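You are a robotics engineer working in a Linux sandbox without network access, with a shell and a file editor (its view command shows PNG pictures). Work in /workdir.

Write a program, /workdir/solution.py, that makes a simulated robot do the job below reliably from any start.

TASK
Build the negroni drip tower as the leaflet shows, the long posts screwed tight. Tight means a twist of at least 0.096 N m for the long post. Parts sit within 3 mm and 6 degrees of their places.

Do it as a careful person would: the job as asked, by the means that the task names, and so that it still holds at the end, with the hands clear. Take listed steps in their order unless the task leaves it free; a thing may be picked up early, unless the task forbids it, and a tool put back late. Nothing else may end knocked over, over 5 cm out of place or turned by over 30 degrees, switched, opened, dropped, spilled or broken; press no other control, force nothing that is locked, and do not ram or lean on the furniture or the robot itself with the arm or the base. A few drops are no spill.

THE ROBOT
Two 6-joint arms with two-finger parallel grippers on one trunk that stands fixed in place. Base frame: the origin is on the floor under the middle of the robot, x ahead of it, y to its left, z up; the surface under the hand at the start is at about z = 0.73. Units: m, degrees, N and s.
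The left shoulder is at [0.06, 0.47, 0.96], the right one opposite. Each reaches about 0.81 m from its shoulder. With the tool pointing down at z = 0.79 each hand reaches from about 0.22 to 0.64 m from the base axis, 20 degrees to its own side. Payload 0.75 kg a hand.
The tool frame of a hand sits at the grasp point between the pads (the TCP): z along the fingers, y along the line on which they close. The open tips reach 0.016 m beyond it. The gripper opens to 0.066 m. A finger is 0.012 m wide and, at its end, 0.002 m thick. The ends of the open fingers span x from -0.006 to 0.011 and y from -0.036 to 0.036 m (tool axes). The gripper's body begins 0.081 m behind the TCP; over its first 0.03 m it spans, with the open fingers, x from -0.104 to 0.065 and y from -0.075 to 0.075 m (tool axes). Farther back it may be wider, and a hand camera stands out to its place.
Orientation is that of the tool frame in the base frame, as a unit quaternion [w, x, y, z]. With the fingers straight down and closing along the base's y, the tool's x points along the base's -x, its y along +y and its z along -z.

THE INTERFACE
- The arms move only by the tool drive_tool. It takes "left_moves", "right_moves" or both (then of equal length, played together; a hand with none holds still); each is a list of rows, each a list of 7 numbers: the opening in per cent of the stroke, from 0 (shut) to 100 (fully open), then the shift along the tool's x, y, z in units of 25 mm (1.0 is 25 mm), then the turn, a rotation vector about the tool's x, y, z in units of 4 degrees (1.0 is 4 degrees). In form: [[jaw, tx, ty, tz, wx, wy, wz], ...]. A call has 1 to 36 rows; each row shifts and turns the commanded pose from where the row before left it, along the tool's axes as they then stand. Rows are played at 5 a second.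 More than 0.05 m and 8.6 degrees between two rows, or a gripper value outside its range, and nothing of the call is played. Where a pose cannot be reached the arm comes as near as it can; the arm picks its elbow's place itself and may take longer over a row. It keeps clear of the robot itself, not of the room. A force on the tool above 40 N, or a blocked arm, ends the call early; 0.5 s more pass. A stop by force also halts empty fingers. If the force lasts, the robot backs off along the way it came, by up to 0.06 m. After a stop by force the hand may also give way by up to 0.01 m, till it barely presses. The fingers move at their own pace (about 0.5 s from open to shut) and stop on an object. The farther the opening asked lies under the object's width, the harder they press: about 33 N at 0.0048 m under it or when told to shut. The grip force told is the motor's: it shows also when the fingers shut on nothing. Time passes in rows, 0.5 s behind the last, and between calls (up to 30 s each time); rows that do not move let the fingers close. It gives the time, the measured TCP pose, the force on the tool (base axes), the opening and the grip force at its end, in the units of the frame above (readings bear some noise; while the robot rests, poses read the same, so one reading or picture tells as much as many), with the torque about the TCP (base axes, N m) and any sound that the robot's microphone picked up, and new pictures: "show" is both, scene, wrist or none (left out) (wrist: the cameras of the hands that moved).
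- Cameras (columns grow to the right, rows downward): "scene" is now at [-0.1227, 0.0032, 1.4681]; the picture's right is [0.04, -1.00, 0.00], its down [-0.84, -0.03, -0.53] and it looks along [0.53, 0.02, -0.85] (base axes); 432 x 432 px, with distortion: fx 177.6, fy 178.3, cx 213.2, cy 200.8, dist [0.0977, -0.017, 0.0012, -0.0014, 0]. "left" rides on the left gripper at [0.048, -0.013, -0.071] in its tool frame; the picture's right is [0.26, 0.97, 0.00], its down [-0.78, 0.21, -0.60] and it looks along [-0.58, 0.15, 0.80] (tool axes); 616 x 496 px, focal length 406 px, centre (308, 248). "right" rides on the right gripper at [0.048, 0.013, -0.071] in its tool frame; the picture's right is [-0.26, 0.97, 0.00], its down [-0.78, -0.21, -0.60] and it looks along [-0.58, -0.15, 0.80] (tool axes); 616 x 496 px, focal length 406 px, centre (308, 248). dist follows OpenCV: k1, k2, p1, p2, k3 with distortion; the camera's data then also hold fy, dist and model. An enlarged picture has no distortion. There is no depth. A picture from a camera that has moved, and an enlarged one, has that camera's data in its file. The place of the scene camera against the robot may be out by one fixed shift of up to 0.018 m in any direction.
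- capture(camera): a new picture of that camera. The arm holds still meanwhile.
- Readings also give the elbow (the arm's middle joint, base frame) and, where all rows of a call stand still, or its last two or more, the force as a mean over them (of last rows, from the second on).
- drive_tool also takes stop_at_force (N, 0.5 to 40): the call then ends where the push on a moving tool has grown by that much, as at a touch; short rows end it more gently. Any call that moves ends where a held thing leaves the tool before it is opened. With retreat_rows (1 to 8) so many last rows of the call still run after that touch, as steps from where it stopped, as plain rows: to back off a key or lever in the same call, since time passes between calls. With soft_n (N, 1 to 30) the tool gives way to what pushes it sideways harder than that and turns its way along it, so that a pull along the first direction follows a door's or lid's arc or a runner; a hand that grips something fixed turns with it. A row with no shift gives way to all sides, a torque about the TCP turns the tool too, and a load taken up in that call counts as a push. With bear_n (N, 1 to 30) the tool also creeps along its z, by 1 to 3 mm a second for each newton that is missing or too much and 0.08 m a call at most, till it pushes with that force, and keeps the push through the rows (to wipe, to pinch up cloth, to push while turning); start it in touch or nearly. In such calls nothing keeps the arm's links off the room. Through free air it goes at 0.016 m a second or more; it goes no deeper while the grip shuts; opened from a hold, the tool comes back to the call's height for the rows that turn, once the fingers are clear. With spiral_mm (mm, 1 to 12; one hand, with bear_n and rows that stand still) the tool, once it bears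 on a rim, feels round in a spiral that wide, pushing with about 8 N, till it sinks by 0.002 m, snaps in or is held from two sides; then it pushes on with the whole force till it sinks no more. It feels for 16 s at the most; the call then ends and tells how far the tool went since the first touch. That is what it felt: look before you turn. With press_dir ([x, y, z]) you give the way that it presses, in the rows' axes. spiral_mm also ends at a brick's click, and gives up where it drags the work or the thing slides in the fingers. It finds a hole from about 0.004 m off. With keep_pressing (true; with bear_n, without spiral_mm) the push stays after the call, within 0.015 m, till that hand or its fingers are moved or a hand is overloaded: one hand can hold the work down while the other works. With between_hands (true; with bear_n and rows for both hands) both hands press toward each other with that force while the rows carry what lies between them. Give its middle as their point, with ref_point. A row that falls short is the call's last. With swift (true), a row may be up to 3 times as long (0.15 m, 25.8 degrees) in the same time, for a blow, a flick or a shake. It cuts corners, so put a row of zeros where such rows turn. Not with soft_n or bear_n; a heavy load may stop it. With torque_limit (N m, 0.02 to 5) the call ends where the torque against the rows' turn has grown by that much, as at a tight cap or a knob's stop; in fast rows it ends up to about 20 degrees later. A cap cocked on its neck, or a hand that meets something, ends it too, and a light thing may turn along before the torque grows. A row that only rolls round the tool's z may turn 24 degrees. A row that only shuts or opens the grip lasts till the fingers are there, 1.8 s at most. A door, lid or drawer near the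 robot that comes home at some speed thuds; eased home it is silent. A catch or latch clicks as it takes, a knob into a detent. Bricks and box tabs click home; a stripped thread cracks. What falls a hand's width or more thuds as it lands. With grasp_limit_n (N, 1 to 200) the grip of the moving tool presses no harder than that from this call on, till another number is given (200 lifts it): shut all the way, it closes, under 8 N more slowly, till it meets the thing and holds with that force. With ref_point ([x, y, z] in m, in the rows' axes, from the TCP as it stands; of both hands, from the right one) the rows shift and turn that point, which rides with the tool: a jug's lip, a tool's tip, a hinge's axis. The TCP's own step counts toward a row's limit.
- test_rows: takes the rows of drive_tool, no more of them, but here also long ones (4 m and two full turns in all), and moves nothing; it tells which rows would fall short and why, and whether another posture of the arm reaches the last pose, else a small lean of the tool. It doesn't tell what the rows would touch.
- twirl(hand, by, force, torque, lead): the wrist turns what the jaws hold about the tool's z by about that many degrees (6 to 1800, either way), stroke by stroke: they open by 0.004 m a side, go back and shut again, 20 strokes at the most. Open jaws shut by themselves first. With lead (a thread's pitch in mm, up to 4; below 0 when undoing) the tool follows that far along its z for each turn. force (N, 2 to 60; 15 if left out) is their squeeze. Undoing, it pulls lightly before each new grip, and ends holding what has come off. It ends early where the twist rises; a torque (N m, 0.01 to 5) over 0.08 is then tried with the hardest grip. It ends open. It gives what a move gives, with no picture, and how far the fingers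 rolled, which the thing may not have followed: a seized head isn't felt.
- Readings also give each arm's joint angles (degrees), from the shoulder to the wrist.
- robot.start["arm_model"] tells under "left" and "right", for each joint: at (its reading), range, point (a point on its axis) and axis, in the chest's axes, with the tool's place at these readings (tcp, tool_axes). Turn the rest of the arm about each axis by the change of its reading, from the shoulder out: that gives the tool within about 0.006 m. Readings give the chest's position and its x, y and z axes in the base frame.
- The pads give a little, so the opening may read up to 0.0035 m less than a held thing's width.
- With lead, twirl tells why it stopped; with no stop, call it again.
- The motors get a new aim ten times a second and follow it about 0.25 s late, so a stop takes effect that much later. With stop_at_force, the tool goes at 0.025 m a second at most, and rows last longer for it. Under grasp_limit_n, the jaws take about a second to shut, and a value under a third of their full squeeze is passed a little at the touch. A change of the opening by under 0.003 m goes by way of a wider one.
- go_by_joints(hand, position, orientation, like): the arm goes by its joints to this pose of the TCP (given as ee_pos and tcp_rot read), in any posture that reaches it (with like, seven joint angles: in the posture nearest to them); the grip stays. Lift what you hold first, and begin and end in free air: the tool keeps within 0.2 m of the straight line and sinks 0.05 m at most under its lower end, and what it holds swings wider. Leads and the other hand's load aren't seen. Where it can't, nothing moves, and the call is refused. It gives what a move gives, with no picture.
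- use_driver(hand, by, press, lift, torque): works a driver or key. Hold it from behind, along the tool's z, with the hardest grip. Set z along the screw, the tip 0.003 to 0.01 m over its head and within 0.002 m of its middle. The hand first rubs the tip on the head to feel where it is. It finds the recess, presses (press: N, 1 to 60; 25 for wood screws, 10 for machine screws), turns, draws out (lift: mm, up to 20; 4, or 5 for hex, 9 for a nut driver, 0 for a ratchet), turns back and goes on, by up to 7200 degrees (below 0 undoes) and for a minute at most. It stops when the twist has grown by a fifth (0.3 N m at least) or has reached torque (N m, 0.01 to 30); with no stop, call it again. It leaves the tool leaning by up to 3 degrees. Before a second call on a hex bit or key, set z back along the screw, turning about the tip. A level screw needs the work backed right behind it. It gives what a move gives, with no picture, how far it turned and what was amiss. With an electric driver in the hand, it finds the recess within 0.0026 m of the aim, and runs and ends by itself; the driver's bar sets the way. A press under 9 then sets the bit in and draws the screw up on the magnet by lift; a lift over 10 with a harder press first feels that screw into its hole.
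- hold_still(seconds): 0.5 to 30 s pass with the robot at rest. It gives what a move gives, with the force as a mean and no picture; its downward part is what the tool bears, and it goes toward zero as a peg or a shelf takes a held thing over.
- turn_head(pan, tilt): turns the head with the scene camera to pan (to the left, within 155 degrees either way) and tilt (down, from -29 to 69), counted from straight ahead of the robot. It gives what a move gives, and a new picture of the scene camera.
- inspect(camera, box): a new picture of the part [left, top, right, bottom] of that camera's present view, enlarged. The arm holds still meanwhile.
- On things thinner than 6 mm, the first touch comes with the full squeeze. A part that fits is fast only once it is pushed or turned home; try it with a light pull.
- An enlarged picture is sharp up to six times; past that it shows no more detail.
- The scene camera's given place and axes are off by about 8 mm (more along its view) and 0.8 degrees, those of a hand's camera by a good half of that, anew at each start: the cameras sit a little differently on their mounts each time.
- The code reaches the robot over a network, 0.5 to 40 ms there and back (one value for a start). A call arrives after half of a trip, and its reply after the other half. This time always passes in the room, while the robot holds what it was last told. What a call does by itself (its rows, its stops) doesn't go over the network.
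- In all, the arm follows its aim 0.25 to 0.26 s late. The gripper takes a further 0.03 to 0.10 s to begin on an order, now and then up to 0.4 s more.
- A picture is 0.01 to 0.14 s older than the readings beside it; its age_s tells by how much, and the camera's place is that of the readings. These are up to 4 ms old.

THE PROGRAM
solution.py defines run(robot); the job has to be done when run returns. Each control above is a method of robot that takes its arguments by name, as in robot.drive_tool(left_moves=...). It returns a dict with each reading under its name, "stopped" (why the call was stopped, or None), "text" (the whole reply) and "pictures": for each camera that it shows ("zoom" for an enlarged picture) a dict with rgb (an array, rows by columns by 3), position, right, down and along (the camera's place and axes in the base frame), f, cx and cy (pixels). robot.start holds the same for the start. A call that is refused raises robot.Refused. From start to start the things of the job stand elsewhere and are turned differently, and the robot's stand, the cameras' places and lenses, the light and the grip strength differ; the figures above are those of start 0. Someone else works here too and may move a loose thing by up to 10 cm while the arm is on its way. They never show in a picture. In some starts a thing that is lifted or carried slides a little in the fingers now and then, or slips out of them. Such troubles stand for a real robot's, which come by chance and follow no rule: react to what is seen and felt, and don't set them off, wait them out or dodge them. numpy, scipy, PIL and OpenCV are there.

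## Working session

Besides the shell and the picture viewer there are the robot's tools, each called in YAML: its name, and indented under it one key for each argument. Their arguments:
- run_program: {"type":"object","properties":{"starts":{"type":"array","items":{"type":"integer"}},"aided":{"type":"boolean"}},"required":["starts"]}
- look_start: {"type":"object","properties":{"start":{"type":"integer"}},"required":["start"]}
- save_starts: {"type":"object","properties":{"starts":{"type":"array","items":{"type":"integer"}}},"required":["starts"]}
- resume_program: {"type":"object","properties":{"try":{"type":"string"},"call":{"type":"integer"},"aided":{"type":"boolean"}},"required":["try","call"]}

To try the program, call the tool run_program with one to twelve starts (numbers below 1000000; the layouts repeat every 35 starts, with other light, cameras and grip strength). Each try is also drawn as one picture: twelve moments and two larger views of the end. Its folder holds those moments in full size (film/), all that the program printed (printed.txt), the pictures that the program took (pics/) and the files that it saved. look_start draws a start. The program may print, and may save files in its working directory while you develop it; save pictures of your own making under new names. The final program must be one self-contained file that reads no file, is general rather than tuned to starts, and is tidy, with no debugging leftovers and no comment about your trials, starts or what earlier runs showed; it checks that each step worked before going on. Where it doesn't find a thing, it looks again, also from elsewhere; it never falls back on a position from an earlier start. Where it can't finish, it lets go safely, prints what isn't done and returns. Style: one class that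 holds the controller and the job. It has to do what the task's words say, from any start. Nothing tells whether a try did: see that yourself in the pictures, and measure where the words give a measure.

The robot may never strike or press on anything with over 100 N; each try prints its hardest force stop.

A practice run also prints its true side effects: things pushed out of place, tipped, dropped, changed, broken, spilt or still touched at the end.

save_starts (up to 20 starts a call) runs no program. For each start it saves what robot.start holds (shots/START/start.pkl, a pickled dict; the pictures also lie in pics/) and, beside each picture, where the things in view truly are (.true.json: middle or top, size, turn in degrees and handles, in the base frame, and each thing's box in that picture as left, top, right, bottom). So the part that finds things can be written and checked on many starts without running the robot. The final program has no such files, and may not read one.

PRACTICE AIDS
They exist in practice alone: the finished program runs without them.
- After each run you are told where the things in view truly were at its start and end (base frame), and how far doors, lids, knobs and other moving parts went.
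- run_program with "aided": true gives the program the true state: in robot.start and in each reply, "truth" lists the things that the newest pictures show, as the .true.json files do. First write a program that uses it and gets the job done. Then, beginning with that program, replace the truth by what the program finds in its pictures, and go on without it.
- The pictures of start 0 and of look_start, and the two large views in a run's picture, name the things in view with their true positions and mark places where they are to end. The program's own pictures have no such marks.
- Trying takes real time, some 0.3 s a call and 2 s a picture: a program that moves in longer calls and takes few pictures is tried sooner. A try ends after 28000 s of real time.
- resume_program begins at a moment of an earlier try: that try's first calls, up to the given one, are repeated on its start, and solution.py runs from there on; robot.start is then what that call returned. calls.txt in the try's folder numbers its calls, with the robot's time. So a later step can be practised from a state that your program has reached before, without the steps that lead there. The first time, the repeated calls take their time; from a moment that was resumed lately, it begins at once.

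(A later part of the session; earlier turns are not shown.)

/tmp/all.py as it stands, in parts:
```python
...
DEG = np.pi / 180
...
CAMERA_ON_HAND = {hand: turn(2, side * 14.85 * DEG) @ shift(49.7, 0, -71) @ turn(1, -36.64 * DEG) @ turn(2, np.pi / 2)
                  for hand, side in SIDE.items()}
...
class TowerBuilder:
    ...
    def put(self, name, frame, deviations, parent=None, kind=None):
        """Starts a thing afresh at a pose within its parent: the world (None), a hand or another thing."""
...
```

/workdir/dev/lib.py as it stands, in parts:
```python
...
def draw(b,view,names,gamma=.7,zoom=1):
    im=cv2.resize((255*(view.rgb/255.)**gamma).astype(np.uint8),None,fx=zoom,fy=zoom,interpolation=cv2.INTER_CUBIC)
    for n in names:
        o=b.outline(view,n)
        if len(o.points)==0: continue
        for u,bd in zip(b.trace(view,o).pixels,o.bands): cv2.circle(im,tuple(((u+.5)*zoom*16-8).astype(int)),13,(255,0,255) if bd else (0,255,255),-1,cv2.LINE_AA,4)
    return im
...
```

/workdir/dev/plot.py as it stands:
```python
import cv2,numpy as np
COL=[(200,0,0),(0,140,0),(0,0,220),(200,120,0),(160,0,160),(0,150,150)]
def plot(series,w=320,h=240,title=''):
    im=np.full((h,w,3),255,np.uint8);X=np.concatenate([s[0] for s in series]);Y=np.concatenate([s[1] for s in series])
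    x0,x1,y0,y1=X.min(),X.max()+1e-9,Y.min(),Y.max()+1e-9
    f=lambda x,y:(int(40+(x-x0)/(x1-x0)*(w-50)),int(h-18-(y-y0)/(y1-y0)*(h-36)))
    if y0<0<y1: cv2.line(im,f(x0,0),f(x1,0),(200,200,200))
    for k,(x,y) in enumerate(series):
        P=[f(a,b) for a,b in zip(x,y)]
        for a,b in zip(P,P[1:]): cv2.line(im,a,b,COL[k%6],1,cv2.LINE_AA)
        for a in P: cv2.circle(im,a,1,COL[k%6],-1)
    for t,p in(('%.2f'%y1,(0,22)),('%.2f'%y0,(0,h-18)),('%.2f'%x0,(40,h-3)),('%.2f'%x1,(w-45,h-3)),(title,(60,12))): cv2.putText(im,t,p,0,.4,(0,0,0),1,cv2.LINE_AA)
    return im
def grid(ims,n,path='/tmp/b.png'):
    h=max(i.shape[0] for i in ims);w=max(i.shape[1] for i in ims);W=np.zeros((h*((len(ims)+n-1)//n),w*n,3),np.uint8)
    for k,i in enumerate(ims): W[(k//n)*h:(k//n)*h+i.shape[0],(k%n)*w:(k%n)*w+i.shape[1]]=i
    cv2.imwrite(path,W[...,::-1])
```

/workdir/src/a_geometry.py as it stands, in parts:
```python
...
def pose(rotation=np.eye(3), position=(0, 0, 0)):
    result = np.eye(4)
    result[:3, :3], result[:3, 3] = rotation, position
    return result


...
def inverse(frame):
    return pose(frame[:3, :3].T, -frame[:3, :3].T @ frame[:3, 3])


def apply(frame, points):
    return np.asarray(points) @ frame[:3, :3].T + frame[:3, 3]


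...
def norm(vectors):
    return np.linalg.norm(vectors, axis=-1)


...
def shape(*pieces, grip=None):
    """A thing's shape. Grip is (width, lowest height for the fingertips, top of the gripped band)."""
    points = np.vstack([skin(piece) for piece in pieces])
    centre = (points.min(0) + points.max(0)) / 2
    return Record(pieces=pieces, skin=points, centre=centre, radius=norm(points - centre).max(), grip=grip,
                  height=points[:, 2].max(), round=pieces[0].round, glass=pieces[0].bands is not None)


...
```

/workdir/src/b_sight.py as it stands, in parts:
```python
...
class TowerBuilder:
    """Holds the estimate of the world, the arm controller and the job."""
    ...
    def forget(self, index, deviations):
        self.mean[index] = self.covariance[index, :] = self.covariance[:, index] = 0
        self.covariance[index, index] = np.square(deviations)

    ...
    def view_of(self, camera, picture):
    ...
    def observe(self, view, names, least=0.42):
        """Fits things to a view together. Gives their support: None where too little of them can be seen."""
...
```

```bash
cd /workdir && cat src/b_sight.py; cat dev/lib.py; cat dev/t1.py
```

```text
# ---------------------------------------------------------------- pictures

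def project(view, camera, points):
    local = (points - camera[:3, 3]) @ camera[:3, :3]
    return local[..., :2] / np.maximum(local[..., 2:], 1.0) * view.f + view.centre


def colours(rgb):
    """Logarithmic brightness, two colour differences and the blue channel, lightly smoothed."""
    log = cv2.GaussianBlur(np.log(rgb.astype(np.float32) + 12), (0, 0), 0.8)
    red, green, blue = cv2.split(log)
    return cv2.merge([(red + green + blue) / 3, 1.8 * (red - green), 1.2 * ((red + green) / 2 - blue), blue])


def sample(image, pixels, mode=cv2.INTER_LINEAR):
    pixels = pixels.astype(np.float32)
    return cv2.remap(image, pixels[..., 0], pixels[..., 1], mode, borderMode=cv2.BORDER_REPLICATE)


def edge_maps(image, band_width):
    """Sixteen maps: edge strength across eight directions, then the same for thin bright lines."""
    dx, dy = (cv2.Sobel(image[..., :3], cv2.CV_32F, *order, scale=0.25) for order in ((1, 0), (0, 1)))
    xx, xy, yy = (dx * dx).sum(2), (dx * dy).sum(2), (dy * dy).sum(2)
    blue = cv2.GaussianBlur(image[..., 3], (0, 0), max(0.4, band_width / 3))
    reach = band_width / 2 + 1.6
    across, lines = [], []
    for angle in np.arange(8) * np.pi / 8:
        cos, sin = np.cos(angle), np.sin(angle)
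        across.append(np.sqrt(np.maximum(xx * cos * cos + 2 * xy * cos * sin + yy * sin * sin, 0)))
        sides = [cv2.warpAffine(blue, np.float32([[1, 0, way * cos], [0, 1, way * sin]]), blue.shape[::-1],
                                borderMode=cv2.BORDER_REPLICATE) for way in (-reach, reach)]
        lines.append(blue - np.maximum(*sides))
    maps = [np.maximum(kind[k] - 0.7 * np.maximum(kind[k - 4], 0), 0) for kind in (across, lines) for k in range(8)]
    return [(m * m / (m * m + 0.07 ** 2)).astype(np.float32) for m in maps]


def spread(maps, radius):
    """The maps widened by a radius in pixels, less their local mean so that clutter does not score."""
    result = []
    for plane in maps:
        if radius >= 2:
            plane = cv2.dilate(cv2.blur(plane, (2, 2)), np.ones((int(radius) + 1,) * 2, np.uint8))
        size = int(6 * radius + 7) | 1
        result.append(cv2.GaussianBlur(plane, (0, 0), 0.6 * radius) - 0.8 * cv2.blur(plane, (size, size)))
    return np.array(result)


def map_index(normals, bands):
    return np.round(np.arctan2(normals[:, 1], normals[:, 0]) / (np.pi / 8)).astype(int) % 8 + 8 * bands


def find_edges(image, pixels, normals, bands, band_width, window):
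    """For each outline point: the offset along its normal of the likeliest edge, and that edge's strength."""
    flank = int(round(band_width + 3.2))
    offsets = np.arange(-2 * window - flank, 2 * window + flank + 1) / 2
    along = normals[:, ::-1] * (1, -1)
    line = pixels[:, None] + offsets[:, None] * normals[:, None]
    profile = sum(sample(image, line + way * along[:, None]) for way in (-1.4, 0, 1.4)) / 3
    slope = norm(profile[:, flank + 2:2 - flank, :3] - profile[:, flank - 2:-2 - flank, :3])
    blue = cv2.GaussianBlur(profile[..., 3], (15, 1), max(0.5, band_width / 1.5))
    ridge = blue[:, flank:-flank] - np.maximum(blue[:, :-2 * flank], blue[:, 2 * flank:])
    strength = np.where(bands[:, None], ridge, slope)
    offsets = offsets[flank:-flank]
    peaks = (strength[:, 1:-1] >= strength[:, :-2]) & (strength[:, 1:-1] >= strength[:, 2:])
    merit = peaks * np.minimum(strength[:, 1:-1], 0.25) * np.exp(-(offsets[1:-1] / window) ** 2)
    row, best = np.arange(len(pixels)), merit.argmax(1) + 1
    before, top, after = (strength[row, best + k] for k in (-1, 0, 1))
    fine = np.clip(0.5 * (before - after) / np.minimum(before - 2 * top + after, -1e-6), -1, 1)
    return offsets[best] + fine / 2, top * peaks[row, best - 1]


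def behind(body, eye, points, margin):
    """Whether the sight lines from the eye to the points (in the body's frame) pass through the convex body."""
    start = body.planes[:, :3] @ eye + body.planes[:, 3] - margin
    rate = (points - eye) @ body.planes[:, :3].T
    crossing = -start / np.where(np.abs(rate) < 1e-9, 1e-9, rate)
    enter = np.where(rate < 0, crossing, 0).max(1)
    leave = np.where(rate >= 0, crossing, 1).min(1)
    return enter < leave


class Failure(Exception):
    """A step could not be done."""


class TowerBuilder:
    """Holds the estimate of the world, the arm controller and the job."""

    def __init__(self, robot):
        self.robot = robot
        self.random = np.random.default_rng(0)
        self.mean, self.covariance = np.zeros(0), np.zeros((0, 0))
        self.things, self.arms = {}, {}
        self.scene = Record(mount=self.new_state([1.0 * DEG] * 3 + [11.0] * 3), given=np.eye(4))
        for hand in SIDE:
            self.arms[hand] = Record(
                offsets=self.new_state(np.array([1.0, 0.6, 0.8, 2.5, 2.5, 2.0]) * DEG), stand=self.new_state([7.0] * 3),
                mount=self.new_state([0.45 * DEG] * 3 + [3.5] * 3), jitter=self.new_state(JITTER),
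                command=None, held=None, jaw=OPEN, bias=np.zeros((6, 2)), way=np.zeros(6), camera_shift=None)
        self.take(robot.start)
        for hand, arm in self.arms.items():
            arm.command = arm.read

    # ------------------------------------------------------------ the estimate

    def new_state(self, deviations):
        """Adds unknowns to the filter and gives their indices."""
        index = np.arange(len(self.mean), len(self.mean) + len(deviations))
        self.mean = np.pad(self.mean, (0, len(index)))
        self.covariance = np.pad(self.covariance, (0, len(index)))
        self.forget(index, deviations)
        return index

    def forget(self, index, deviations):
        self.mean[index] = self.covariance[index, :] = self.covariance[:, index] = 0
        self.covariance[index, index] = np.square(deviations)

    def loosen(self, index, deviations):
        self.covariance[index, index] += np.square(deviations)

    def put(self, name, frame, deviations, parent=None, kind=None):
        """Starts a thing afresh at a pose within its parent: the world (None), a hand or another thing."""
        if name not in self.things:
            kind = kind or name.rstrip(" 12")
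            self.things[name] = Record(kind=kind, shape=SHAPES[kind], index=self.new_state(deviations))
        thing = self.things[name]
        thing.frame, thing.parent = frame, parent
        self.forget(thing.index, deviations)

    def locate(self, name):
        """The true pose of a hand's tool or of a thing, and how it twists with the unknowns."""
        change = np.zeros((6, len(self.mean)))
        if name is None:
            return np.eye(4), change
        if name in SIDE:
            return self.locate_tool(name, self.arms[name].q)
        thing = self.things[name]
        parent, change = self.locate(thing.parent)
        change[:, thing.index] = adjoint(parent @ thing.frame)
        return parent @ thing.frame @ nudge(self.mean[thing.index]), change

    def locate_tool(self, hand, q):
        arm, side = self.arms[hand], SIDE[hand]
        frames = [shift(*self.mean[arm.stand]) @ frame for frame in links(hand, q + self.mean[arm.offsets])]
        change = np.zeros((6, len(self.mean)))
        for index, frame, axis in zip(arm.offsets, frames, (2, 1, 1, 2, 1, 2)):
            change[:, index] = adjoint(frame)[:, axis] * (side if axis == 2 else 1)
        change[3:, arm.stand] = np.eye(3)
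        change[:, arm.jitter] = adjoint(frames[-1])
        return frames[-1] @ nudge(self.mean[arm.jitter]), change

    def where(self, name):
        return self.locate(name)[0]

    def locate_camera(self, camera):
        if camera == "scene":
            nominal, change, index = self.scene.given, self.locate(None)[1], self.scene.mount
        else:
            tool, change = self.locate(camera)
            nominal, index = tool @ CAMERA_ON_HAND[camera], self.arms[camera].mount
        change[:, index] = adjoint(nominal)
        return nominal @ nudge(self.mean[index]), change

    def take(self, reply):
        """Takes over the readings of a reply, and gives views of its pictures."""
        for hand, arm in self.arms.items():
            if hand + "_ee_pos" in reply:
                rotation = Rotation.from_quat(np.roll(reply[hand + "_tcp_rot"], -1)).as_matrix()
                arm.read = pose(rotation, 1000 * np.array(reply[hand + "_ee_pos"]))
                arm.q = joints_for(hand, arm.read)
                arm.gap, arm.squeeze = 1000 * reply[hand + "_finger_gap"], reply[hand + "_finger_force"]
                arm.force = np.array(reply[hand + "_force"])
        return {camera: self.view_of(camera, picture) for camera, picture in reply.get("pictures", {}).items()
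                if camera != "zoom"}

    def view_of(self, camera, picture):
        axes = Rotation.from_matrix(np.array([picture[key] for key in ("right", "down", "along")]).T).as_matrix()
        if camera == "scene":
            self.scene.given = pose(axes, 1000 * np.array(picture["position"]))
        else:
            arm = self.arms[camera]
            arm.read = pose(axes @ CAMERA_ON_HAND[camera][:3, :3].T, arm.read[:3, 3])
            arm.q = joints_for(camera, arm.read)
        return Record(camera=camera, rgb=picture["rgb"], image=colours(picture["rgb"]), f=picture["f"],
                      centre=np.array([picture["cx"], picture["cy"]]) - 0.5)

    # ------------------------------------------------------------ fitting shapes to pictures

    def bodies(self, hand, q=None, gap=None):
        """The convex bodies of an arm with their frames: fingers, hand, forearm, upper arm."""
        arm = self.arms[hand]
        q, gap = arm.q if q is None else q, arm.gap if gap is None else gap
        stand = shift(*self.mean[arm.stand])
        frames = [stand @ frame for frame in links(hand, q + self.mean[arm.offsets])]
        tool = frames[-1]
        return ([(finger, tool @ shift(y=side * gap / 2)) for finger, side in zip(FINGERS, (-1, 1))]
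                + [(body, tool) for body in HAND] + [(FOREARM, frames[3] @ shift(z=-300)), (UPPER_ARM, frames[1])])

    def hidden(self, view, eye, points, name):
        """Which outline points of a thing lie behind an arm, another thing or the thing itself."""
        result = np.zeros(len(points), bool)
        for hand in SIDE:
            own = hand == view.camera
            for body, frame in self.bodies(hand)[:2 if own else None]:
                back = inverse(frame)
                result |= behind(body, apply(back, eye), apply(back, points), 1.0 if own else 3.0)
        rays = unit(eye - points)
        for other, thing in self.things.items():
            if thing.shape.glass:
                continue
            frame = self.where(other)
            offset = apply(frame, thing.shape.centre) - points
            nearest = (offset * rays).sum(1)
            radius = thing.shape.radius + 1
            close = ~result & (nearest > -radius) & (norm(offset - nearest[:, None] * rays) < radius)
            if close.any():
                first = np.maximum(nearest[close] - radius, 0.9 if other == name else 3.0)
                depths = first[:, None] + np.linspace(0, 1, 56) ** 1.3 * (nearest[close] + radius - first)[:, None]
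                probes = points[close, None] + depths[..., None] * rays[close, None]
                for piece in thing.shape.pieces:
                    inside = distance_to(piece, apply(inverse(frame @ piece.frame), probes)).min(1)
                    result[close] |= inside < (-0.4 if other == name else 0.4)
        return result

    def outline(self, view, name, frame=None, occlusion=True):
        """Points on the visible edges of a thing, in its own frame, with their tangents."""
        thing, camera = self.things[name], self.locate_camera(view.camera)[0]
        frame = self.where(name) if frame is None else frame
        eye = camera[:3, 3]
        scale = view.f / norm(apply(frame, thing.shape.centre) - eye)
        step = max(3.0 / scale, thing.shape.radius / 28, 1.2)
        parts = []
        for piece in thing.shape.pieces:
            edges = turned_edges if piece.round else board_edges
            for points, tangents, band in edges(piece, apply(inverse(frame @ piece.frame), eye), step):
                parts.append(np.c_[apply(piece.frame, points), tangents @ piece.frame[:3, :3].T,
                                   np.full(len(points), band)])
        parts = np.vstack(parts)
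        if occlusion:
            world = apply(frame, parts[:, :3])
            pixels = project(view, camera, world)
            keep = (pixels > 3).all(1) & (pixels < np.array(view.image.shape[1::-1]) - 4).all(1)
            keep &= ((world - eye) @ camera[:3, 2] > 20) & ~self.hidden(view, eye, world, name)
            parts = parts[keep]
        return Record(name=name, points=parts[:, :3], tangents=parts[:, 3:6], bands=parts[:, 6] > 0, scale=scale)

    def trace(self, view, outline):
        """An outline's pixels and normals, their motion with a nudge of the thing, and that nudge's unknowns."""
        camera, camera_change = self.locate_camera(view.camera)
        frame, change = self.locate(outline.name)
        relative = inverse(camera) @ frame
        local = apply(relative, outline.points)
        lens = np.zeros((len(local), 2, 3))
        lens[:, 0, 0] = lens[:, 1, 1] = 1
        lens[:, :, 2] = -local[:, :2] / local[:, 2:]
        lens = lens * (view.f / local[:, 2])[:, None, None] @ relative[:3, :3]
        tangents = unit(np.einsum("nij,nj->ni", lens, outline.tangents))
        arms = outline.points - self.things[outline.name].shape.centre
        motion = np.concatenate([np.cross(arms[:, None], lens), lens], axis=2)
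        centre = frame @ shift(*self.things[outline.name].shape.centre)
        return Record(pixels=local[:, :2] / local[:, 2:] * view.f + view.centre, normals=tangents[:, ::-1] * (1, -1),
                      motion=motion, change=adjoint(inverse(centre)) @ (change - camera_change))

    def search(self, view, outlines):
        """Moves the estimate, within its uncertainty, to where the outlines best meet the picture's edges."""
        traces = [self.trace(view, outline) for outline in outlines]
        change = np.vstack([trace.change for trace in traces])
        variances, ways = np.linalg.eigh(change @ self.covariance @ change.T)
        ways = ways[:, variances > 1e-12] / np.sqrt(variances[variances > 1e-12])
        states = self.covariance @ change.T @ ways
        stride = 1 + sum(len(outline.points) for outline in outlines) // 400
        moves = np.vstack([trace.motion @ (trace.change @ states) for trace in traces])[::stride]
        pixels = np.vstack([trace.pixels for trace in traces])[::stride]
        planes = np.concatenate([map_index(trace.normals, outline.bands)
                                 for trace, outline in zip(traces, outlines)])[::stride]
        _, sizes, axes = np.linalg.svd(moves.reshape(-1, moves.shape[2]) / np.sqrt(len(moves)), full_matrices=False)
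        if sizes[0] < 0.7:
            return
        axes, sizes = axes[sizes > 0.3], sizes[sizes > 0.3]
        moves, states = (moves @ axes.T).astype(np.float32), states @ axes.T
        margin = 3.5 * norm(sizes) + 20
        low = np.maximum(pixels.min(0) - margin, 0).astype(int)
        high = np.minimum(pixels.max(0) + margin, view.image.shape[1::-1]).astype(int)
        maps = edge_maps(view.image[low[1]:high[1], low[0]:high[0]], BAND * outlines[0].scale)
        radius = 2.0 ** np.clip(np.round(np.log2(sizes[0] / 5)), 0, 3)
        guesses = self.random.normal(size=(int(np.clip(400 * sizes[0], 1000, 9000)), len(sizes))) * 1.25
        guesses[0] = 0
        while radius >= 1:
            field = np.pad(spread(maps, radius), ((0, 0), (1, 1), (1, 1)))
            for reach in (1.0, 0.6, 0.35):
                at = (pixels - low + 1.5).astype(np.float32) + np.tensordot(guesses.astype(np.float32), moves, (1, 2))
                at = np.clip(at, 0, high - low + 1).astype(np.int32)
                scores = field[planes, at[..., 1], at[..., 0]].mean(1) - 0.003 * (guesses ** 2).sum(1)
                best = guesses[np.argsort(-scores)[:int(20 * radius)]]
                steps = self.random.normal(size=(900, len(sizes))) * np.minimum(reach * radius * 1.3 / sizes, 0.7)
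                guesses = np.vstack([best, best[self.random.integers(len(best), size=900)] + steps])
            radius /= 2
        self.mean = self.mean + states @ best[0]

    def refine(self, view, outlines, prior, window):
        """One step of the filter from the edges near the outlines. Gives the covariance and each one's support."""
        changes, weights, pulls, support = [], [], [], {}
        for outline in outlines:
            trace = self.trace(view, outline)
            offsets, strength = find_edges(view.image, trace.pixels, trace.normals, outline.bands,
                                           BAND * outline.scale, window + int(outline.scale / 3))
            tolerance = max(0.3 * window, 0.25 * outline.scale)
            weight = np.clip((strength - 0.025) / 0.05, 0, 1) / (1 + (offsets / tolerance) ** 2) ** 2
            support[outline.name] = np.mean((strength > 0.04) & (np.abs(offsets) < max(1.1, 0.45 * outline.scale)))
            weight *= min(1.0, 80 / len(weight)) / max(0.6, 0.2 * outline.scale) ** 2
            rows = np.einsum("ni,nij->nj", trace.normals, trace.motion)
            information = rows.T @ (rows * weight[:, None])
            floor = np.linalg.inv(np.eye(6) + information @ np.diag(np.square(MODEL_ERROR)))
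            changes.append(trace.change)
            weights.append(floor @ information)
            pulls.append(floor @ rows.T @ (weight * offsets))
        change, weight = np.vstack(changes), block_diag(*weights)
        gain = self.covariance @ change.T @ np.linalg.inv(np.eye(len(change))
                                                          + weight @ change @ self.covariance @ change.T)
        self.mean = prior + gain @ (np.concatenate(pulls) + weight @ change @ (self.mean - prior))
        covariance = self.covariance - gain @ weight @ change @ self.covariance
        return (covariance + covariance.T) / 2, support

    def observe(self, view, names, least=0.42):
        """Fits things to a view together. Gives their support: None where too little of them can be seen."""
        prior = self.mean.copy()

        def outlines_of(names):
            return [o for o in (self.outline(view, name) for name in names) if len(o.points) >= 22]

        outlines = outlines_of(names)
        result = dict.fromkeys(names)
        if outlines:
            self.search(view, outlines)
            outlines = outlines_of(names)
        while outlines:
            for window in (3, 3, 2, 2):
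                covariance, support = self.refine(view, outlines, prior, window)
            result.update(support)
            if min(support.values()) >= least:
                self.covariance = covariance
                return result
            outlines = [outline for outline in outlines if support[outline.name] >= least]
        self.mean = prior
        return result
import glob,pickle,sys,time,json
for _f in sorted(glob.glob('/workdir/src/[a-z]_*.py')): pass
exec(compile(''.join(open(f).read() for f in sorted(glob.glob('/workdir/src/[a-y]_*.py'))),'/tmp/all.py','exec'))
open('/tmp/all.py','w').write(''.join(open(f).read() for f in sorted(glob.glob('/workdir/src/[a-y]_*.py'))))
from plot import grid,plot
np.set_printoptions(precision=2,suppress=True,linewidth=220)
KIND={'tower base':'base','copper funnel':'funnel','infusion chamber':'chamber','peel basket':'basket','drip spreader':'spreader','drip valve':'valve','reservoir lid':'lid'}
def truthposes(truth):
    out={};n={}
    for t in truth:
        k=KIND.get(t['name'],t['name'])
        if k not in SHAPES: continue
        name=k
        if k in('long post','short post','finial'): n[k]=n.get(k,0)+1;name=f'{k} {n[k]}'
        T=shift(t['centre'][0]*1e3,t['centre'][1]*1e3,t['foot_top_z'][0]*1e3)@turn(2,t['yaw']*DEG)
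        if k=='valve': T=T@turn(2,-np.pi/2)@shift(-5.5)
        out[name]=T
    return out
def draw(b,view,names,gamma=.7,zoom=1):
    im=cv2.resize((255*(view.rgb/255.)**gamma).astype(np.uint8),None,fx=zoom,fy=zoom,interpolation=cv2.INTER_CUBIC)
    for n in names:
        o=b.outline(view,n)
        if len(o.points)==0: continue
        for u,bd in zip(b.trace(view,o).pixels,o.bands): cv2.circle(im,tuple(((u+.5)*zoom*16-8).astype(int)),13,(255,0,255) if bd else (0,255,255),-1,cv2.LINE_AA,4)
    return im
def calstr(b):
    return '\n'.join(f"{h} off {b.mean[a.offsets]/DEG} stand {b.mean[a.stand]} mount {b.mean[a.mount[:3]]/DEG} {b.mean[a.mount[3:]]}" for h,a in b.arms.items())+f"\nscene {b.mean[b.scene.mount[:3]]/DEG} {b.mean[b.scene.mount[3:]]}"
from lib import *
st=pickle.load(open('../shots/0/start.pkl','rb'))
b=TowerBuilder(Record(start=st))
print(CAMERA_ON_HAND['left'])
TR=truthposes(json.load(open('../shots/0/pics/000_scene.true.json'))['things']+[dict(name='finial',centre=[.343,.152,.743],foot_top_z=[.73],yaw=0)])
for n,T in TR.items(): b.put(n,T,[1e-4,1e-4,.4*DEG,.4,.4,.3])
L=pickle.load(open('../runs/004_start0/log.pkl','rb'));ims=[]
for i,(h,T,r) in enumerate(L):
    if i%2: continue
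    for a in b.arms.values(): b.forget(a.jitter,JITTER)
    v=b.take(r)[h];t=time.time()
    s=b.observe(v,['base','dark shelf','pale shelf','basket','spreader','lid','funnel'])
    s2=b.observe(v,[n for n in TR if n not in s])
    print(i,h,'%.2fs'%(time.time()-t),{k[:9]:round(float(x),2) for k,x in {**s,**s2}.items() if x is not None})
    if i in(0,4,10,36,40,46): ims.append(draw(b,v,TR))
print(calstr(b));grid(ims,3)
for n in TR: print(n,b.mean[b.things[n].index[3:]],end='; ')
pickle.dump((b.mean,b.covariance,TR),open('/tmp/cal0.pkl','wb'))
```

View /tmp/b.png

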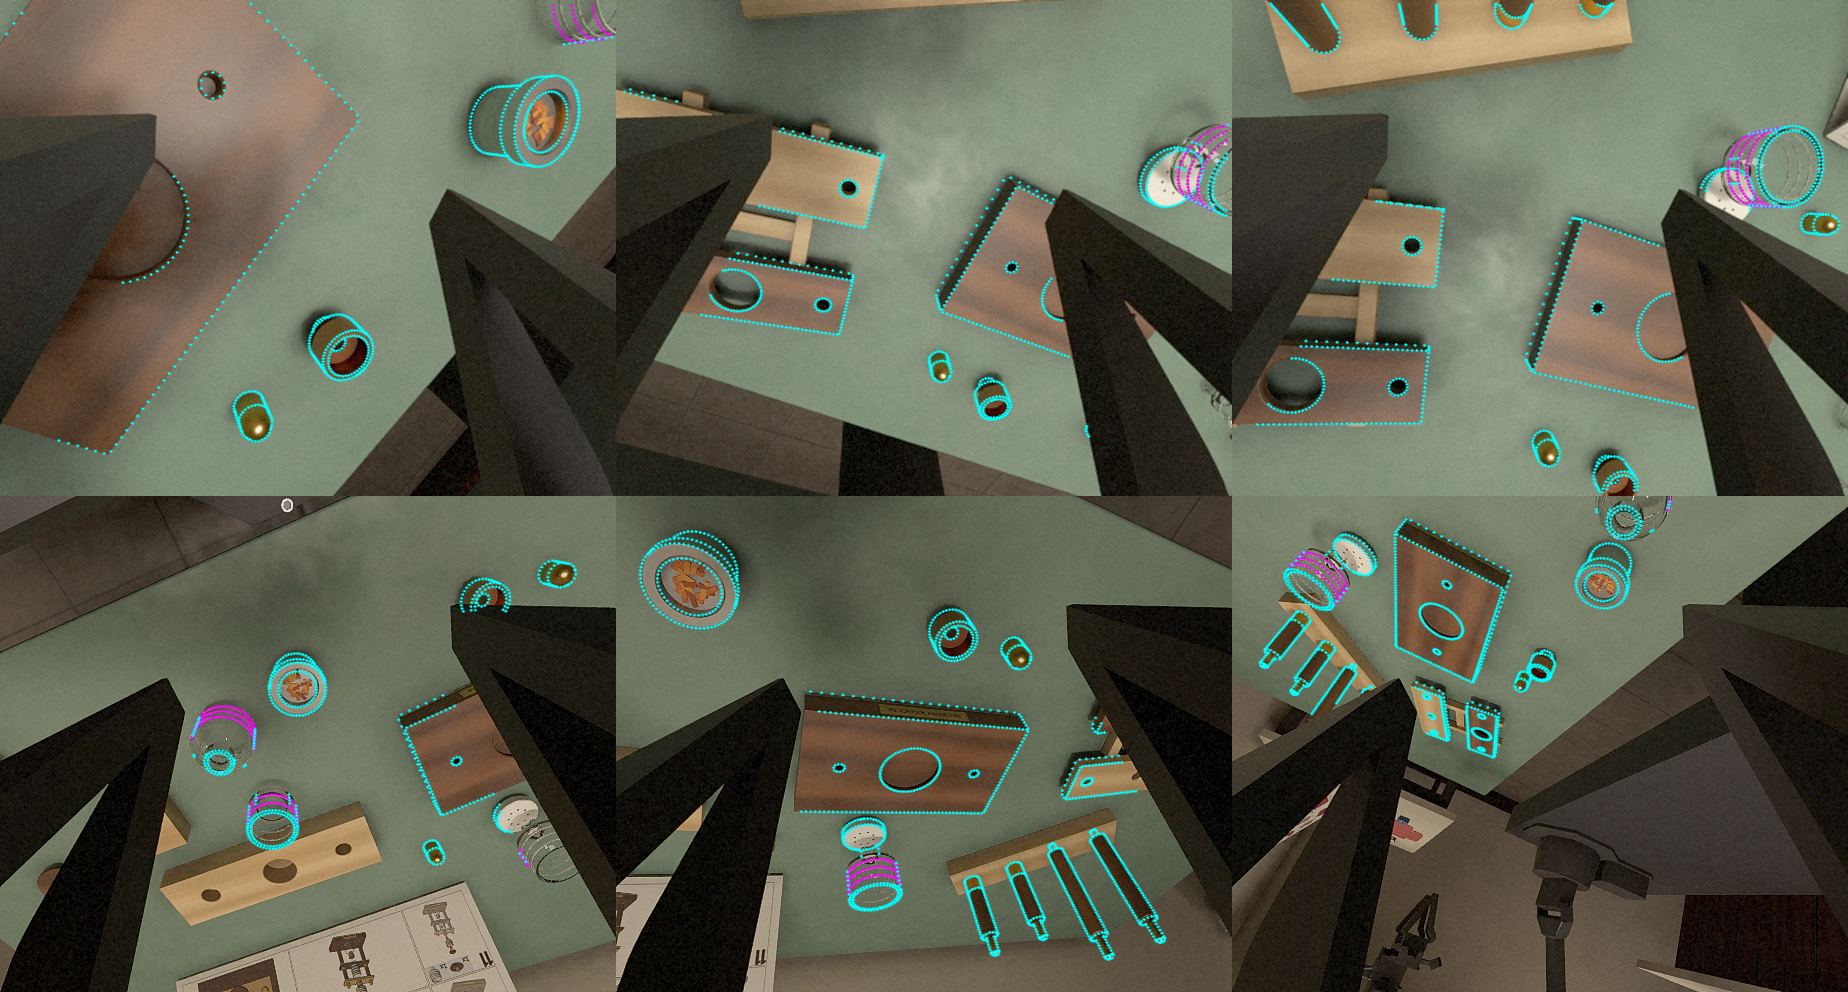

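View /workdir/start0/pics/000_scene.png

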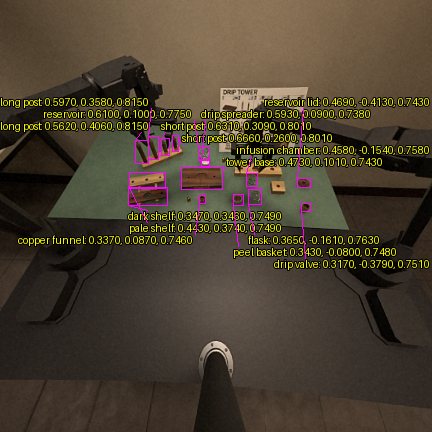

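```bash
cd /workdir && cat dev/plot.py dev/prof.py dev/e3.py; python3 -c "
import json
d=json.load(open('shots/0/pics/000_scene.true.json'))
for t in d['things']: print(t)
print([k for k in d])
"; ls runs/003_start0/pics | head -50
```

```text
import cv2,numpy as np
COL=[(200,0,0),(0,140,0),(0,0,220),(200,120,0),(160,0,160),(0,150,150)]
def plot(series,w=320,h=240,title=''):
    im=np.full((h,w,3),255,np.uint8);X=np.concatenate([s[0] for s in series]);Y=np.concatenate([s[1] for s in series])
    x0,x1,y0,y1=X.min(),X.max()+1e-9,Y.min(),Y.max()+1e-9
    f=lambda x,y:(int(40+(x-x0)/(x1-x0)*(w-50)),int(h-18-(y-y0)/(y1-y0)*(h-36)))
    if y0<0<y1: cv2.line(im,f(x0,0),f(x1,0),(200,200,200))
    for k,(x,y) in enumerate(series):
        P=[f(a,b) for a,b in zip(x,y)]
        for a,b in zip(P,P[1:]): cv2.line(im,a,b,COL[k%6],1,cv2.LINE_AA)
        for a in P: cv2.circle(im,a,1,COL[k%6],-1)
    for t,p in(('%.2f'%y1,(0,22)),('%.2f'%y0,(0,h-18)),('%.2f'%x0,(40,h-3)),('%.2f'%x1,(w-45,h-3)),(title,(60,12))): cv2.putText(im,t,p,0,.4,(0,0,0),1,cv2.LINE_AA)
    return im
def grid(ims,n,path='/tmp/b.png'):
    h=max(i.shape[0] for i in ims);w=max(i.shape[1] for i in ims);W=np.zeros((h*((len(ims)+n-1)//n),w*n,3),np.uint8)
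    for k,i in enumerate(ims): W[(k//n)*h:(k//n)*h+i.shape[0],(k%n)*w:(k%n)*w+i.shape[1]]=i
    cv2.imwrite(path,W[...,::-1])
import sys
from vis import *
from plot import *
CAL={'left':([1.27,.05,.11,-2.65,-.38,.21],[.13,.07,-.22,1.71,2.32,5.18],[-.49,-1.01,.34]),'right':([-1.28,-.06,-.39,2.52,2.78,-1.25],[-.23,.6,-.64,-1.08,3.14,2.9],[0,1.08,-1.93])}
L=pickle.load(open('../runs/006_start0/log.pkl','rb'))
def truecam(h,p):
    C=campose(p);C[:3,3]-=np.array(CAL[h][2])/1e3
    T=fk(h,ik(h,C@inv(mount(h)))+np.radians(CAL[h][0]))
    return T@mount(h)@se3(np.r_[np.radians(CAL[h][1][:3]),np.array(CAL[h][1][3:])/1e3])
if __name__=='__main__':
  ims=[]
  for i in map(int,sys.argv[1:]):
    t,el,h,r,box=L[i];p=r['pictures']['zoom'];C=truecam(h,p)
    c=np.array(t['centre'])+[.0017,-.0025,0];d=C[:3,3]-c;u=np.cross([0,0,1],d);u/=np.linalg.norm(u)
    H=max(t['size'])*1e3+24;s=640/H;z0=t['foot_top_z'][0]
    X,Z=np.meshgrid((np.arange(640)-320)/s,H-12-np.arange(640)/s)
    P=np.array([c[0],c[1],z0])+X[...,None]*u/1e3+Z[...,None]*[0,0,1e-3]
    uv=proj(p,C,P).astype(np.float32);im=cv2.remap((255*(p['rgb']/255.)**.7).astype(np.uint8),uv[...,0],uv[...,1],cv2.INTER_CUBIC)
    o=im.copy();st=5 if H<100 else 10
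    for k in range(-60,200,st):
        x=int(320+k*s);y=int((H-12-k)*s);cv2.line(o,(x,0),(x,640),(0,255,255));cv2.line(o,(0,y),(640,y),(0,255,255))
        cv2.putText(im,str(k),(x-6,634),0,.4,(255,255,0));cv2.putText(im,str(k),(0,y+4),0,.4,(255,255,0))
    im=cv2.addWeighted(im,.8,o,.2,0);cv2.putText(im,f"{i} {t['name']} el{np.degrees(np.arcsin(d[2]/np.linalg.norm(d))):.0f}",(30,14),0,.5,(255,255,0));ims.append(im)
  grid(ims,3)
def se3(x): return pose(Ro.from_rotvec(x[:3]).as_matrix(),x[3:6])
def inv(T): return pose(T[:3,:3].T,-T[:3,:3].T@T[:3,3])
def mount(h):
    s=SG[h]; return pose(rot(2,-s*np.radians(14.85))@np.array([[0,-.8024,-.5968],[1,0,0],[0,-.5968,.8024]]).astype(float) if 0 else rot(2,s*np.radians(14.85))@np.array([[0,-.8024,-.5968],[1,0,0],[0,-.5968,.8024]]),[.04805,.0127*s,-.071])
CAL={'left':([1.27,.05,.11,-2.65,-.38,.21],[.13,.07,-.22,1.71,2.32,5.18]),'right':([-1.28,-.06,-.39,2.52,2.78,-1.25],[-.23,.6,-.64,-1.08,3.14,2.9])}
def run(robot):
    r=robot.start; log=[]; truth=list(r['truth'])+[dict(name='finial',centre=[.343,.152,.743],size=[.018,.018,.026])]
    for h in SG:
        r=robot.go_by_joints(hand=h,position=[0.30,-SG[h]*0.45,1.05],orientation=[0,0,1,0])
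    r=robot.turn_head(pan=0,tilt=45)
    rng=np.random.default_rng(1)
    jobs=[]
    for t in truth:
        if t['name']=='tower base': 
            t=dict(t,name='base hole',centre=[.467,.167,.756],size=[.02,.02,.02])
        if 'shelf' in t['name']: t=dict(t,size=[.1,.1,.1])
        for el in (18,45,80): jobs.append((t,el))
    jobs+=[(dict(name='leaf',centre=[.72,y,z],size=[.09]*3),30) for y in(-.10,-.2,-.3) for z in(.79,.87)]
    seen=set()
    for t,el in jobs:
        if (t['name'],el) in seen and t['name']!='leaf': continue
        seen.add((t['name'],el))
        c=np.array(t['centre']);best=None
        for h in SG:
            X=mount(h)@se3(np.r_[np.radians(CAL[h][1][:3]),np.array(CAL[h][1][3:])/1e3])
            for k in range(1500):
                az=rng.uniform(0,6.28) if t['name']!='leaf' else np.pi+rng.uniform(-.3,.3);e=np.radians(el+rng.uniform(-4,4));d=rng.uniform(.17,.45)
                u=np.array([np.cos(az)*np.cos(e),np.sin(az)*np.cos(e),np.sin(e)])
                z=-u;x=np.cross(z,[0,0,1]);x/=np.linalg.norm(x)
                C=pose(np.c_[x,np.cross(z,x),z]@rot(2,rng.choice([0,np.pi])+rng.uniform(-.6,.6)),c+d*u);T=C@inv(X)
                q=ik(h,T)
                if q is None or q[2]<.5 or abs(q[3])>1.3 or abs(q[5])>2.8 or q[2]>2.6 or abs(q[4])<.3: continue
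                pts=np.array([[x,y,z] for x in(-.11,.07) for y in(-.08,.08) for z in(-.08,-.15)]+[[0,.04,.02],[0,-.04,.02]])@T[:3,:3].T+T[:3,3]
                lim=np.where(pts[:,0]>.62,1.02,np.where((pts[:,0]>.48)&(pts[:,1]>.2),.92,.82))
                if np.any(pts[:,2]<lim): continue
                blocked=any(o is not t and np.linalg.norm(np.array(o['centre'])-c)>.01 and 0<(np.array(o['centre'])-c)@u and np.linalg.norm(np.cross(np.array(o['centre'])-c,u))<.05 for o in truth)
                cost=d+blocked*.3
                if best is None or cost<best[0]: best=(cost,h,q-np.radians(CAL[h][0]),X)
        if best is None: print('none',t['name'],el);continue
        _,h,q,X=best;T=fk(h,q);U=T.copy();U[2,3]=max(T[2,3],1.0)
        o='left' if h=='right' else 'right'
        try:
            if abs(r[o+'_ee_pos'][1])<.4: r=robot.go_by_joints(hand=o,position=[0.30,-SG[o]*0.45,1.05],orientation=[0,0,1,0],like=[5,-21,0,114,0,88,5])
            if ik(h,U) is None: U=T
            r=robot.go_by_joints(hand=h,position=list(U[:3,3]),orientation=quat(U),like=list(np.insert(np.degrees(q),2,0)))
            r=robot.drive_tool(**{h+'_moves':rows(U,T,100)+[[100,0,0,0,0,0,0]]*2})
            C=fk(h,ik(h,read(r,h))+np.radians(CAL[h][0]))@X
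            v=(c-C[:3,3])@C[:3,:3];uv=v[:2]/v[2]*405.5+[308,248];w=max(52,max(t['size'])*.75*405.5/v[2]*1.24)
            if t['name']=='leaf': w=max(w,80)
            box=[int(max(0,uv[0]-w)),int(max(0,uv[1]-w/1.24)),int(min(616,uv[0]+w)),int(min(496,uv[1]+w/1.24))]
            r=robot.inspect(camera=h,box=box);log.append((t,el,h,r,box))
            r=robot.drive_tool(**{h+'_moves':rows(T,U,100)})
        except robot.Refused as e: print('refused',t['name'],el,str(e)[:80])
    pickle.dump(log,open('log.pkl','wb'))
{'name': 'tower base', 'centre': [0.473, 0.101, 0.743], 'size': [0.2, 0.12, 0.026], 'yaw': -85.0, 'tilt': 0, 'foot_top_z': [0.73, 0.756], 'box': [181, 167, 222, 189]}
{'name': 'short post', 'centre': [0.631, 0.309, 0.801], 'size': [0.021, 0.021, 0.098], 'yaw': -54.0, 'tilt': 0, 'foot_top_z': [0.752, 0.85], 'box': [161, 138, 169, 155]}
{'name': 'short post', 'centre': [0.666, 0.26, 0.801], 'size': [0.021, 0.021, 0.098], 'yaw': -54.0, 'tilt': 0, 'foot_top_z': [0.752, 0.85], 'box': [172, 135, 178, 151]}
{'name': 'finial', 'centre': [0.61, -0.011, 0.743], 'size': [0.018, 0.018, 0.026], 'yaw': -127.0, 'tilt': 0, 'foot_top_z': [0.73, 0.756]}
{'name': 'dark shelf', 'centre': [0.347, 0.346, 0.749], 'size': [0.168, 0.054, 0.01], 'yaw': -74.0, 'tilt': 0, 'foot_top_z': [0.744, 0.754], 'box': [128, 187, 167, 205]}
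{'name': 'pale shelf', 'centre': [0.443, 0.374, 0.749], 'size': [0.168, 0.054, 0.01], 'yaw': -74.0, 'tilt': 0, 'foot_top_z': [0.744, 0.754], 'box': [129, 172, 165, 188]}
{'name': 'flask', 'centre': [0.365, -0.161, 0.763], 'size': [0.054, 0.054, 0.066], 'yaw': -113.0, 'tilt': 0, 'foot_top_z': [0.73, 0.796], 'box': [248, 189, 261, 204]}
{'name': 'copper funnel', 'centre': [0.337, 0.087, 0.746], 'size': [0.031, 0.031, 0.032], 'yaw': 45.0, 'tilt': 0, 'foot_top_z': [0.73, 0.762], 'box': [199, 195, 205, 203]}
{'name': 'infusion chamber', 'centre': [0.458, -0.154, 0.758], 'size': [0.048, 0.048, 0.057], 'yaw': -106.0, 'tilt': 0, 'foot_top_z': [0.73, 0.787], 'box': [246, 173, 257, 186]}
{'name': 'peel basket', 'centre': [0.343, -0.08, 0.748], 'size': [0.047, 0.047, 0.037], 'yaw': 8.0, 'tilt': 0, 'foot_top_z': [0.73, 0.767], 'box': [233, 194, 243, 205]}
{'name': 'drip spreader', 'centre': [0.593, 0.09, 0.738], 'size': [0.047, 0.047, 0.015], 'yaw': -141.0, 'tilt': 0, 'foot_top_z': [0.73, 0.745], 'box': [201, 159, 209, 166]}
{'name': 'drip valve', 'centre': [0.317, -0.379, 0.751], 'size': [0.029, 0.04, 0.043], 'yaw': 86.0, 'tilt': 0, 'foot_top_z': [0.73, 0.773], 'box': [301, 203, 310, 211]}
{'name': 'reservoir', 'centre': [0.61, 0.1, 0.775], 'size': [0.054, 0.054, 0.061], 'yaw': -167.0, 'tilt': 0, 'foot_top_z': [0.745, 0.806], 'box': [198, 147, 209, 160]}
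{'name': 'reservoir lid', 'centre': [0.469, -0.413, 0.743], 'size': [0.055, 0.055, 0.026], 'yaw': 72.0, 'tilt': 0, 'foot_top_z': [0.73, 0.756], 'box': [297, 178, 310, 187]}
{'name': 'long post', 'centre': [0.562, 0.406, 0.815], 'size': [0.021, 0.021, 0.15], 'yaw': 126.0, 'tilt': 0, 'foot_top_z': [0.74, 0.89], 'box': [135, 140, 148, 163]}
{'name': 'long post', 'centre': [0.597, 0.358, 0.815], 'size': [0.021, 0.021, 0.15], 'yaw': 126.0, 'tilt': 0, 'foot_top_z': [0.74, 0.89], 'box': [148, 136, 158, 159]}
['time_s', 'things']
000_left.json
000_left.png
000_right.json
000_right.png
000_scene.json
000_scene.png
003_scene.json
003_scene.png
004_zoom.json
004_zoom.png
005_zoom.json
005_zoom.png
006_zoom.json
006_zoom.png
007_zoom.json
007_zoom.png
008_zoom.json
008_zoom.png
009_zoom.json
009_zoom.png
010_zoom.json
010_zoom.png
011_zoom.json
011_zoom.png
012_zoom.json
012_zoom.png
013_zoom.json
013_zoom.png
014_zoom.json
014_zoom.png
```

```bash
cd /workdir/dev && python3 -c "
from plot import *
import glob
ims=[cv2.imread(f)[...,::-1] for f in sorted(glob.glob('../runs/003_start0/pics/*zoom.png'))]
grid(ims,4)
import pickle
L=pickle.load(open('../runs/006_start0/log.pkl','rb'))
print([(i,l[0]['name'][:9],l[1],l[2][0]) for i,l in enumerate(L)])
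print(L[0][3].keys())
"
```

```text
[(0, 'base hole', 18, 'l'), (1, 'base hole', 45, 'l'), (2, 'base hole', 80, 'l'), (3, 'short pos', 18, 'l'), (4, 'short pos', 45, 'l'), (5, 'short pos', 80, 'l'), (6, 'finial', 18, 'r'), (7, 'finial', 45, 'l'), (8, 'finial', 80, 'l'), (9, 'dark shel', 18, 'r'), (10, 'dark shel', 45, 'l'), (11, 'dark shel', 80, 'l'), (12, 'pale shel', 18, 'l'), (13, 'pale shel', 45, 'l'), (14, 'pale shel', 80, 'l'), (15, 'flask', 18, 'r'), (16, 'flask', 45, 'r'), (17, 'flask', 80, 'r'), (18, 'copper fu', 18, 'r'), (19, 'copper fu', 45, 'l'), (20, 'copper fu', 80, 'l'), (21, 'infusion ', 18, 'l'), (22, 'infusion ', 45, 'r'), (23, 'infusion ', 80, 'r'), (24, 'peel bask', 18, 'l'), (25, 'peel bask', 45, 'r'), (26, 'peel bask', 80, 'l'), (27, 'drip spre', 18, 'r'), (28, 'drip spre', 45, 'l'), (29, 'drip spre', 80, 'l'), (30, 'drip valv', 18, 'r'), (31, 'drip valv', 45, 'r'), (32, 'drip valv', 80, 'r'), (33, 'reservoir', 18, 'l'), (34, 'reservoir', 45, 'l'), (35, 'reservoir', 80, 'l'), (36, 'reservoir', 18, 'r'), (37, 'reservoir', 45, 'r'), (38, 'reservoir', 80, 'r'), (39, 'long post', 18, 'l'), (40, 'long post', 45, 'l'), (41, 'long post', 80, 'l'), (42, 'leaf', 30, 'r'), (43, 'leaf', 30, 'r'), (44, 'leaf', 30, 'r'), (45, 'leaf', 30, 'r'), (46, 'leaf', 30, 'r'), (47, 'leaf', 30, 'r')]
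dict_keys(['stopped', 'text', '5.90 times; it has an f, cx and cy of its own', 'truth', 'pictures'])
```

View /tmp/b.png

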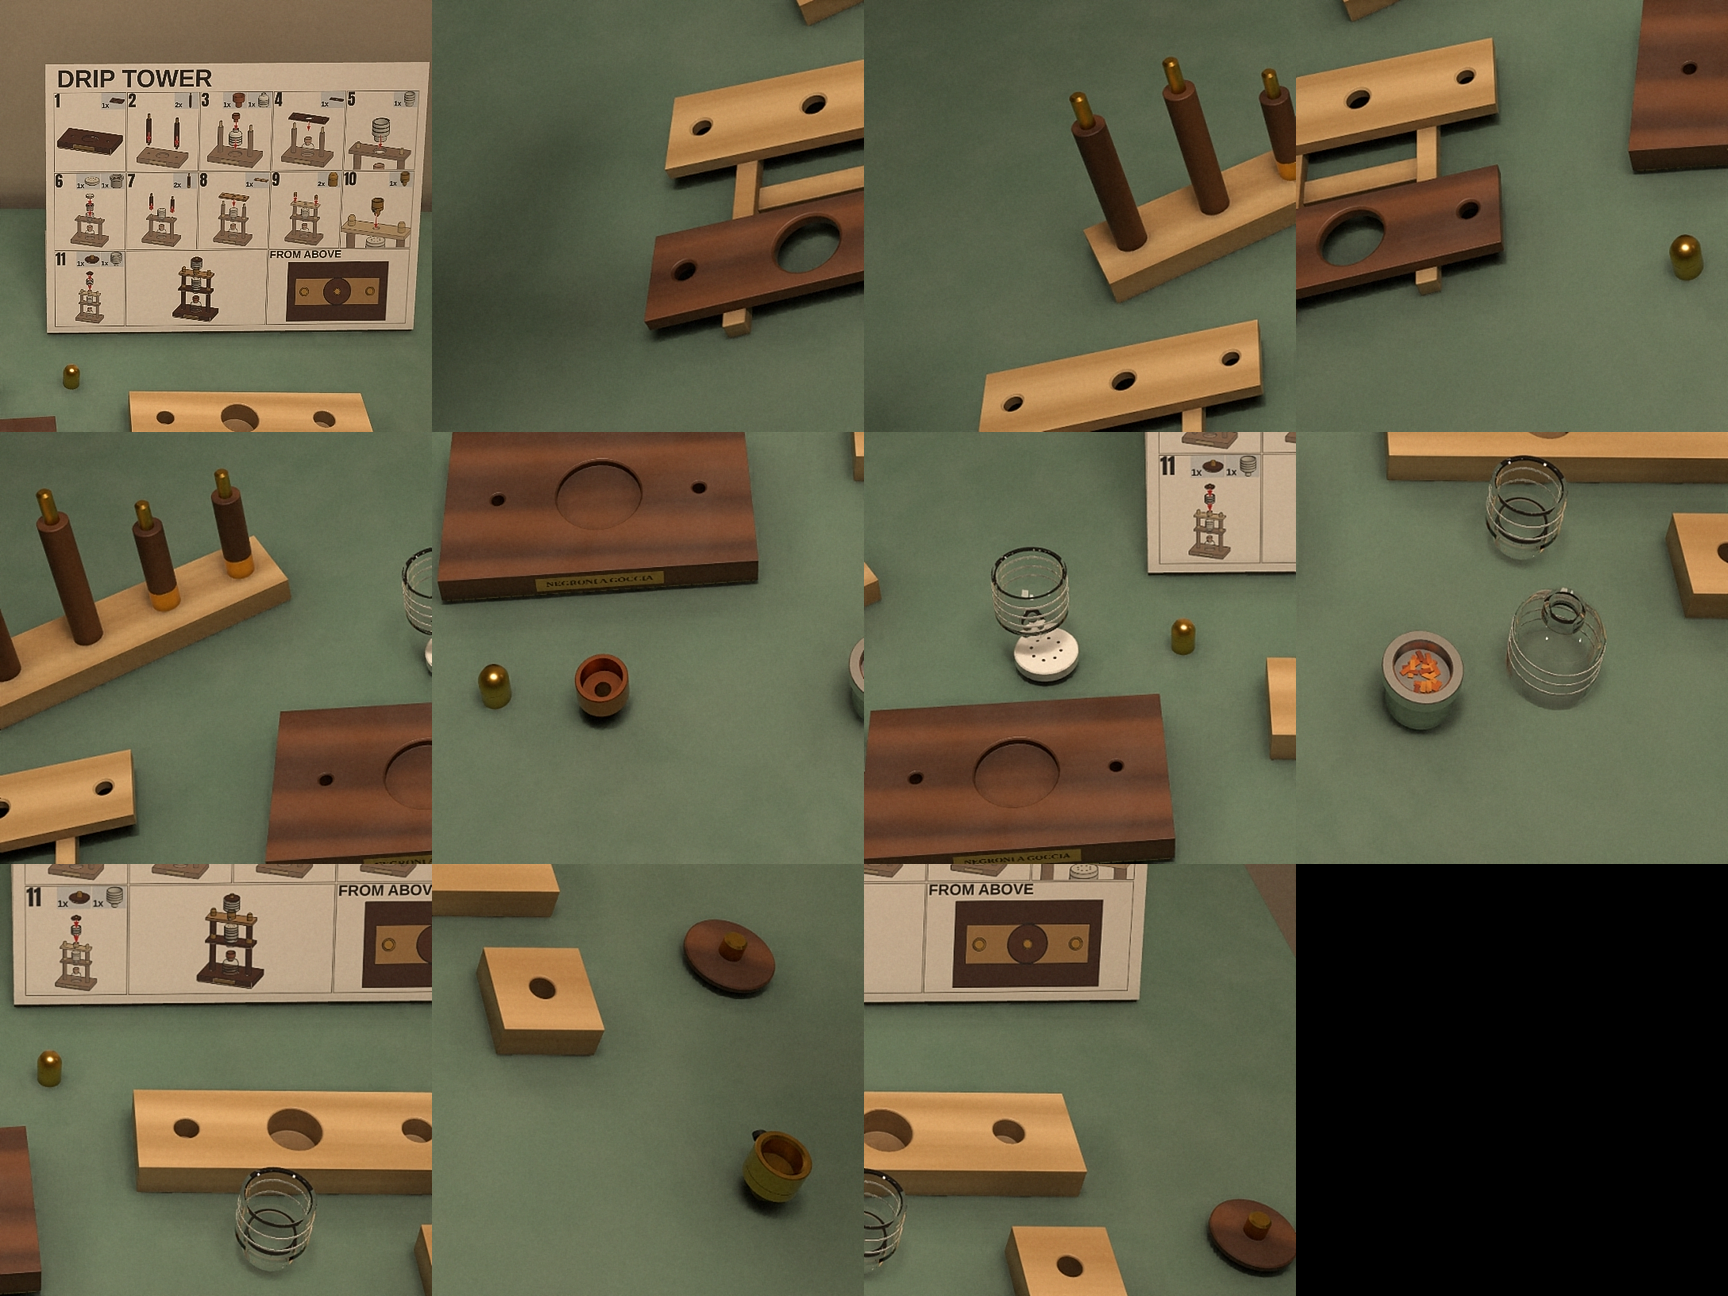

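```bash
cd /workdir/dev && cat > t2.py <<'E'
from lib import *
st=pickle.load(open('../shots/0/start.pkl','rb'))
b=TowerBuilder(Record(start=st))
M,C,TR=pickle.load(open('/tmp/cal0.pkl','rb'))
for n,T in TR.items(): b.put(n,T,[1e-4,1e-4,.4*DEG,.4,.4,.3])
L=pickle.load(open('../runs/006_start0/log.pkl','rb'));ims=[]
def closeup(i):
    t,el,h,r,box=L[i];p=r['pictures']['zoom'];b.mean=M.copy();b.covariance=C.copy()
    a=b.arms[h];axes=np.array([p[k] for k in('right','down','along')]).T
    a.read=pose(axes,1000*np.array(p['position']))@inverse(CAMERA_ON_HAND[h]);a.gap=66
    v=b.view_of(h,p);b.forget(a.jitter,[.2*DEG]*3+[1.5]*3)
    o=b.arms['left' if h=='right' else 'right'];o.q=np.array([0,-21,114,0,88,0])*DEG
    n=min(TR,key=lambda n:norm(apply(TR[n],b.things[n].shape.centre)-1000*np.array(t['centre'])))
    return v,n
if __name__=='__main__':
  for i in map(int,sys.argv[1:]):
    v,n=closeup(i);s=b.observe(v,[n],least=0);im=draw(b,v,[n]);cv2.putText(im,f'{i} {n} {s[n]:.2f}',(5,15),0,.5,(255,255,0));ims.append(im)
  grid(ims,3)
E
python3 t2.py 15 16 17 21 22 23 33 34 35
```

```text
(no output)
```

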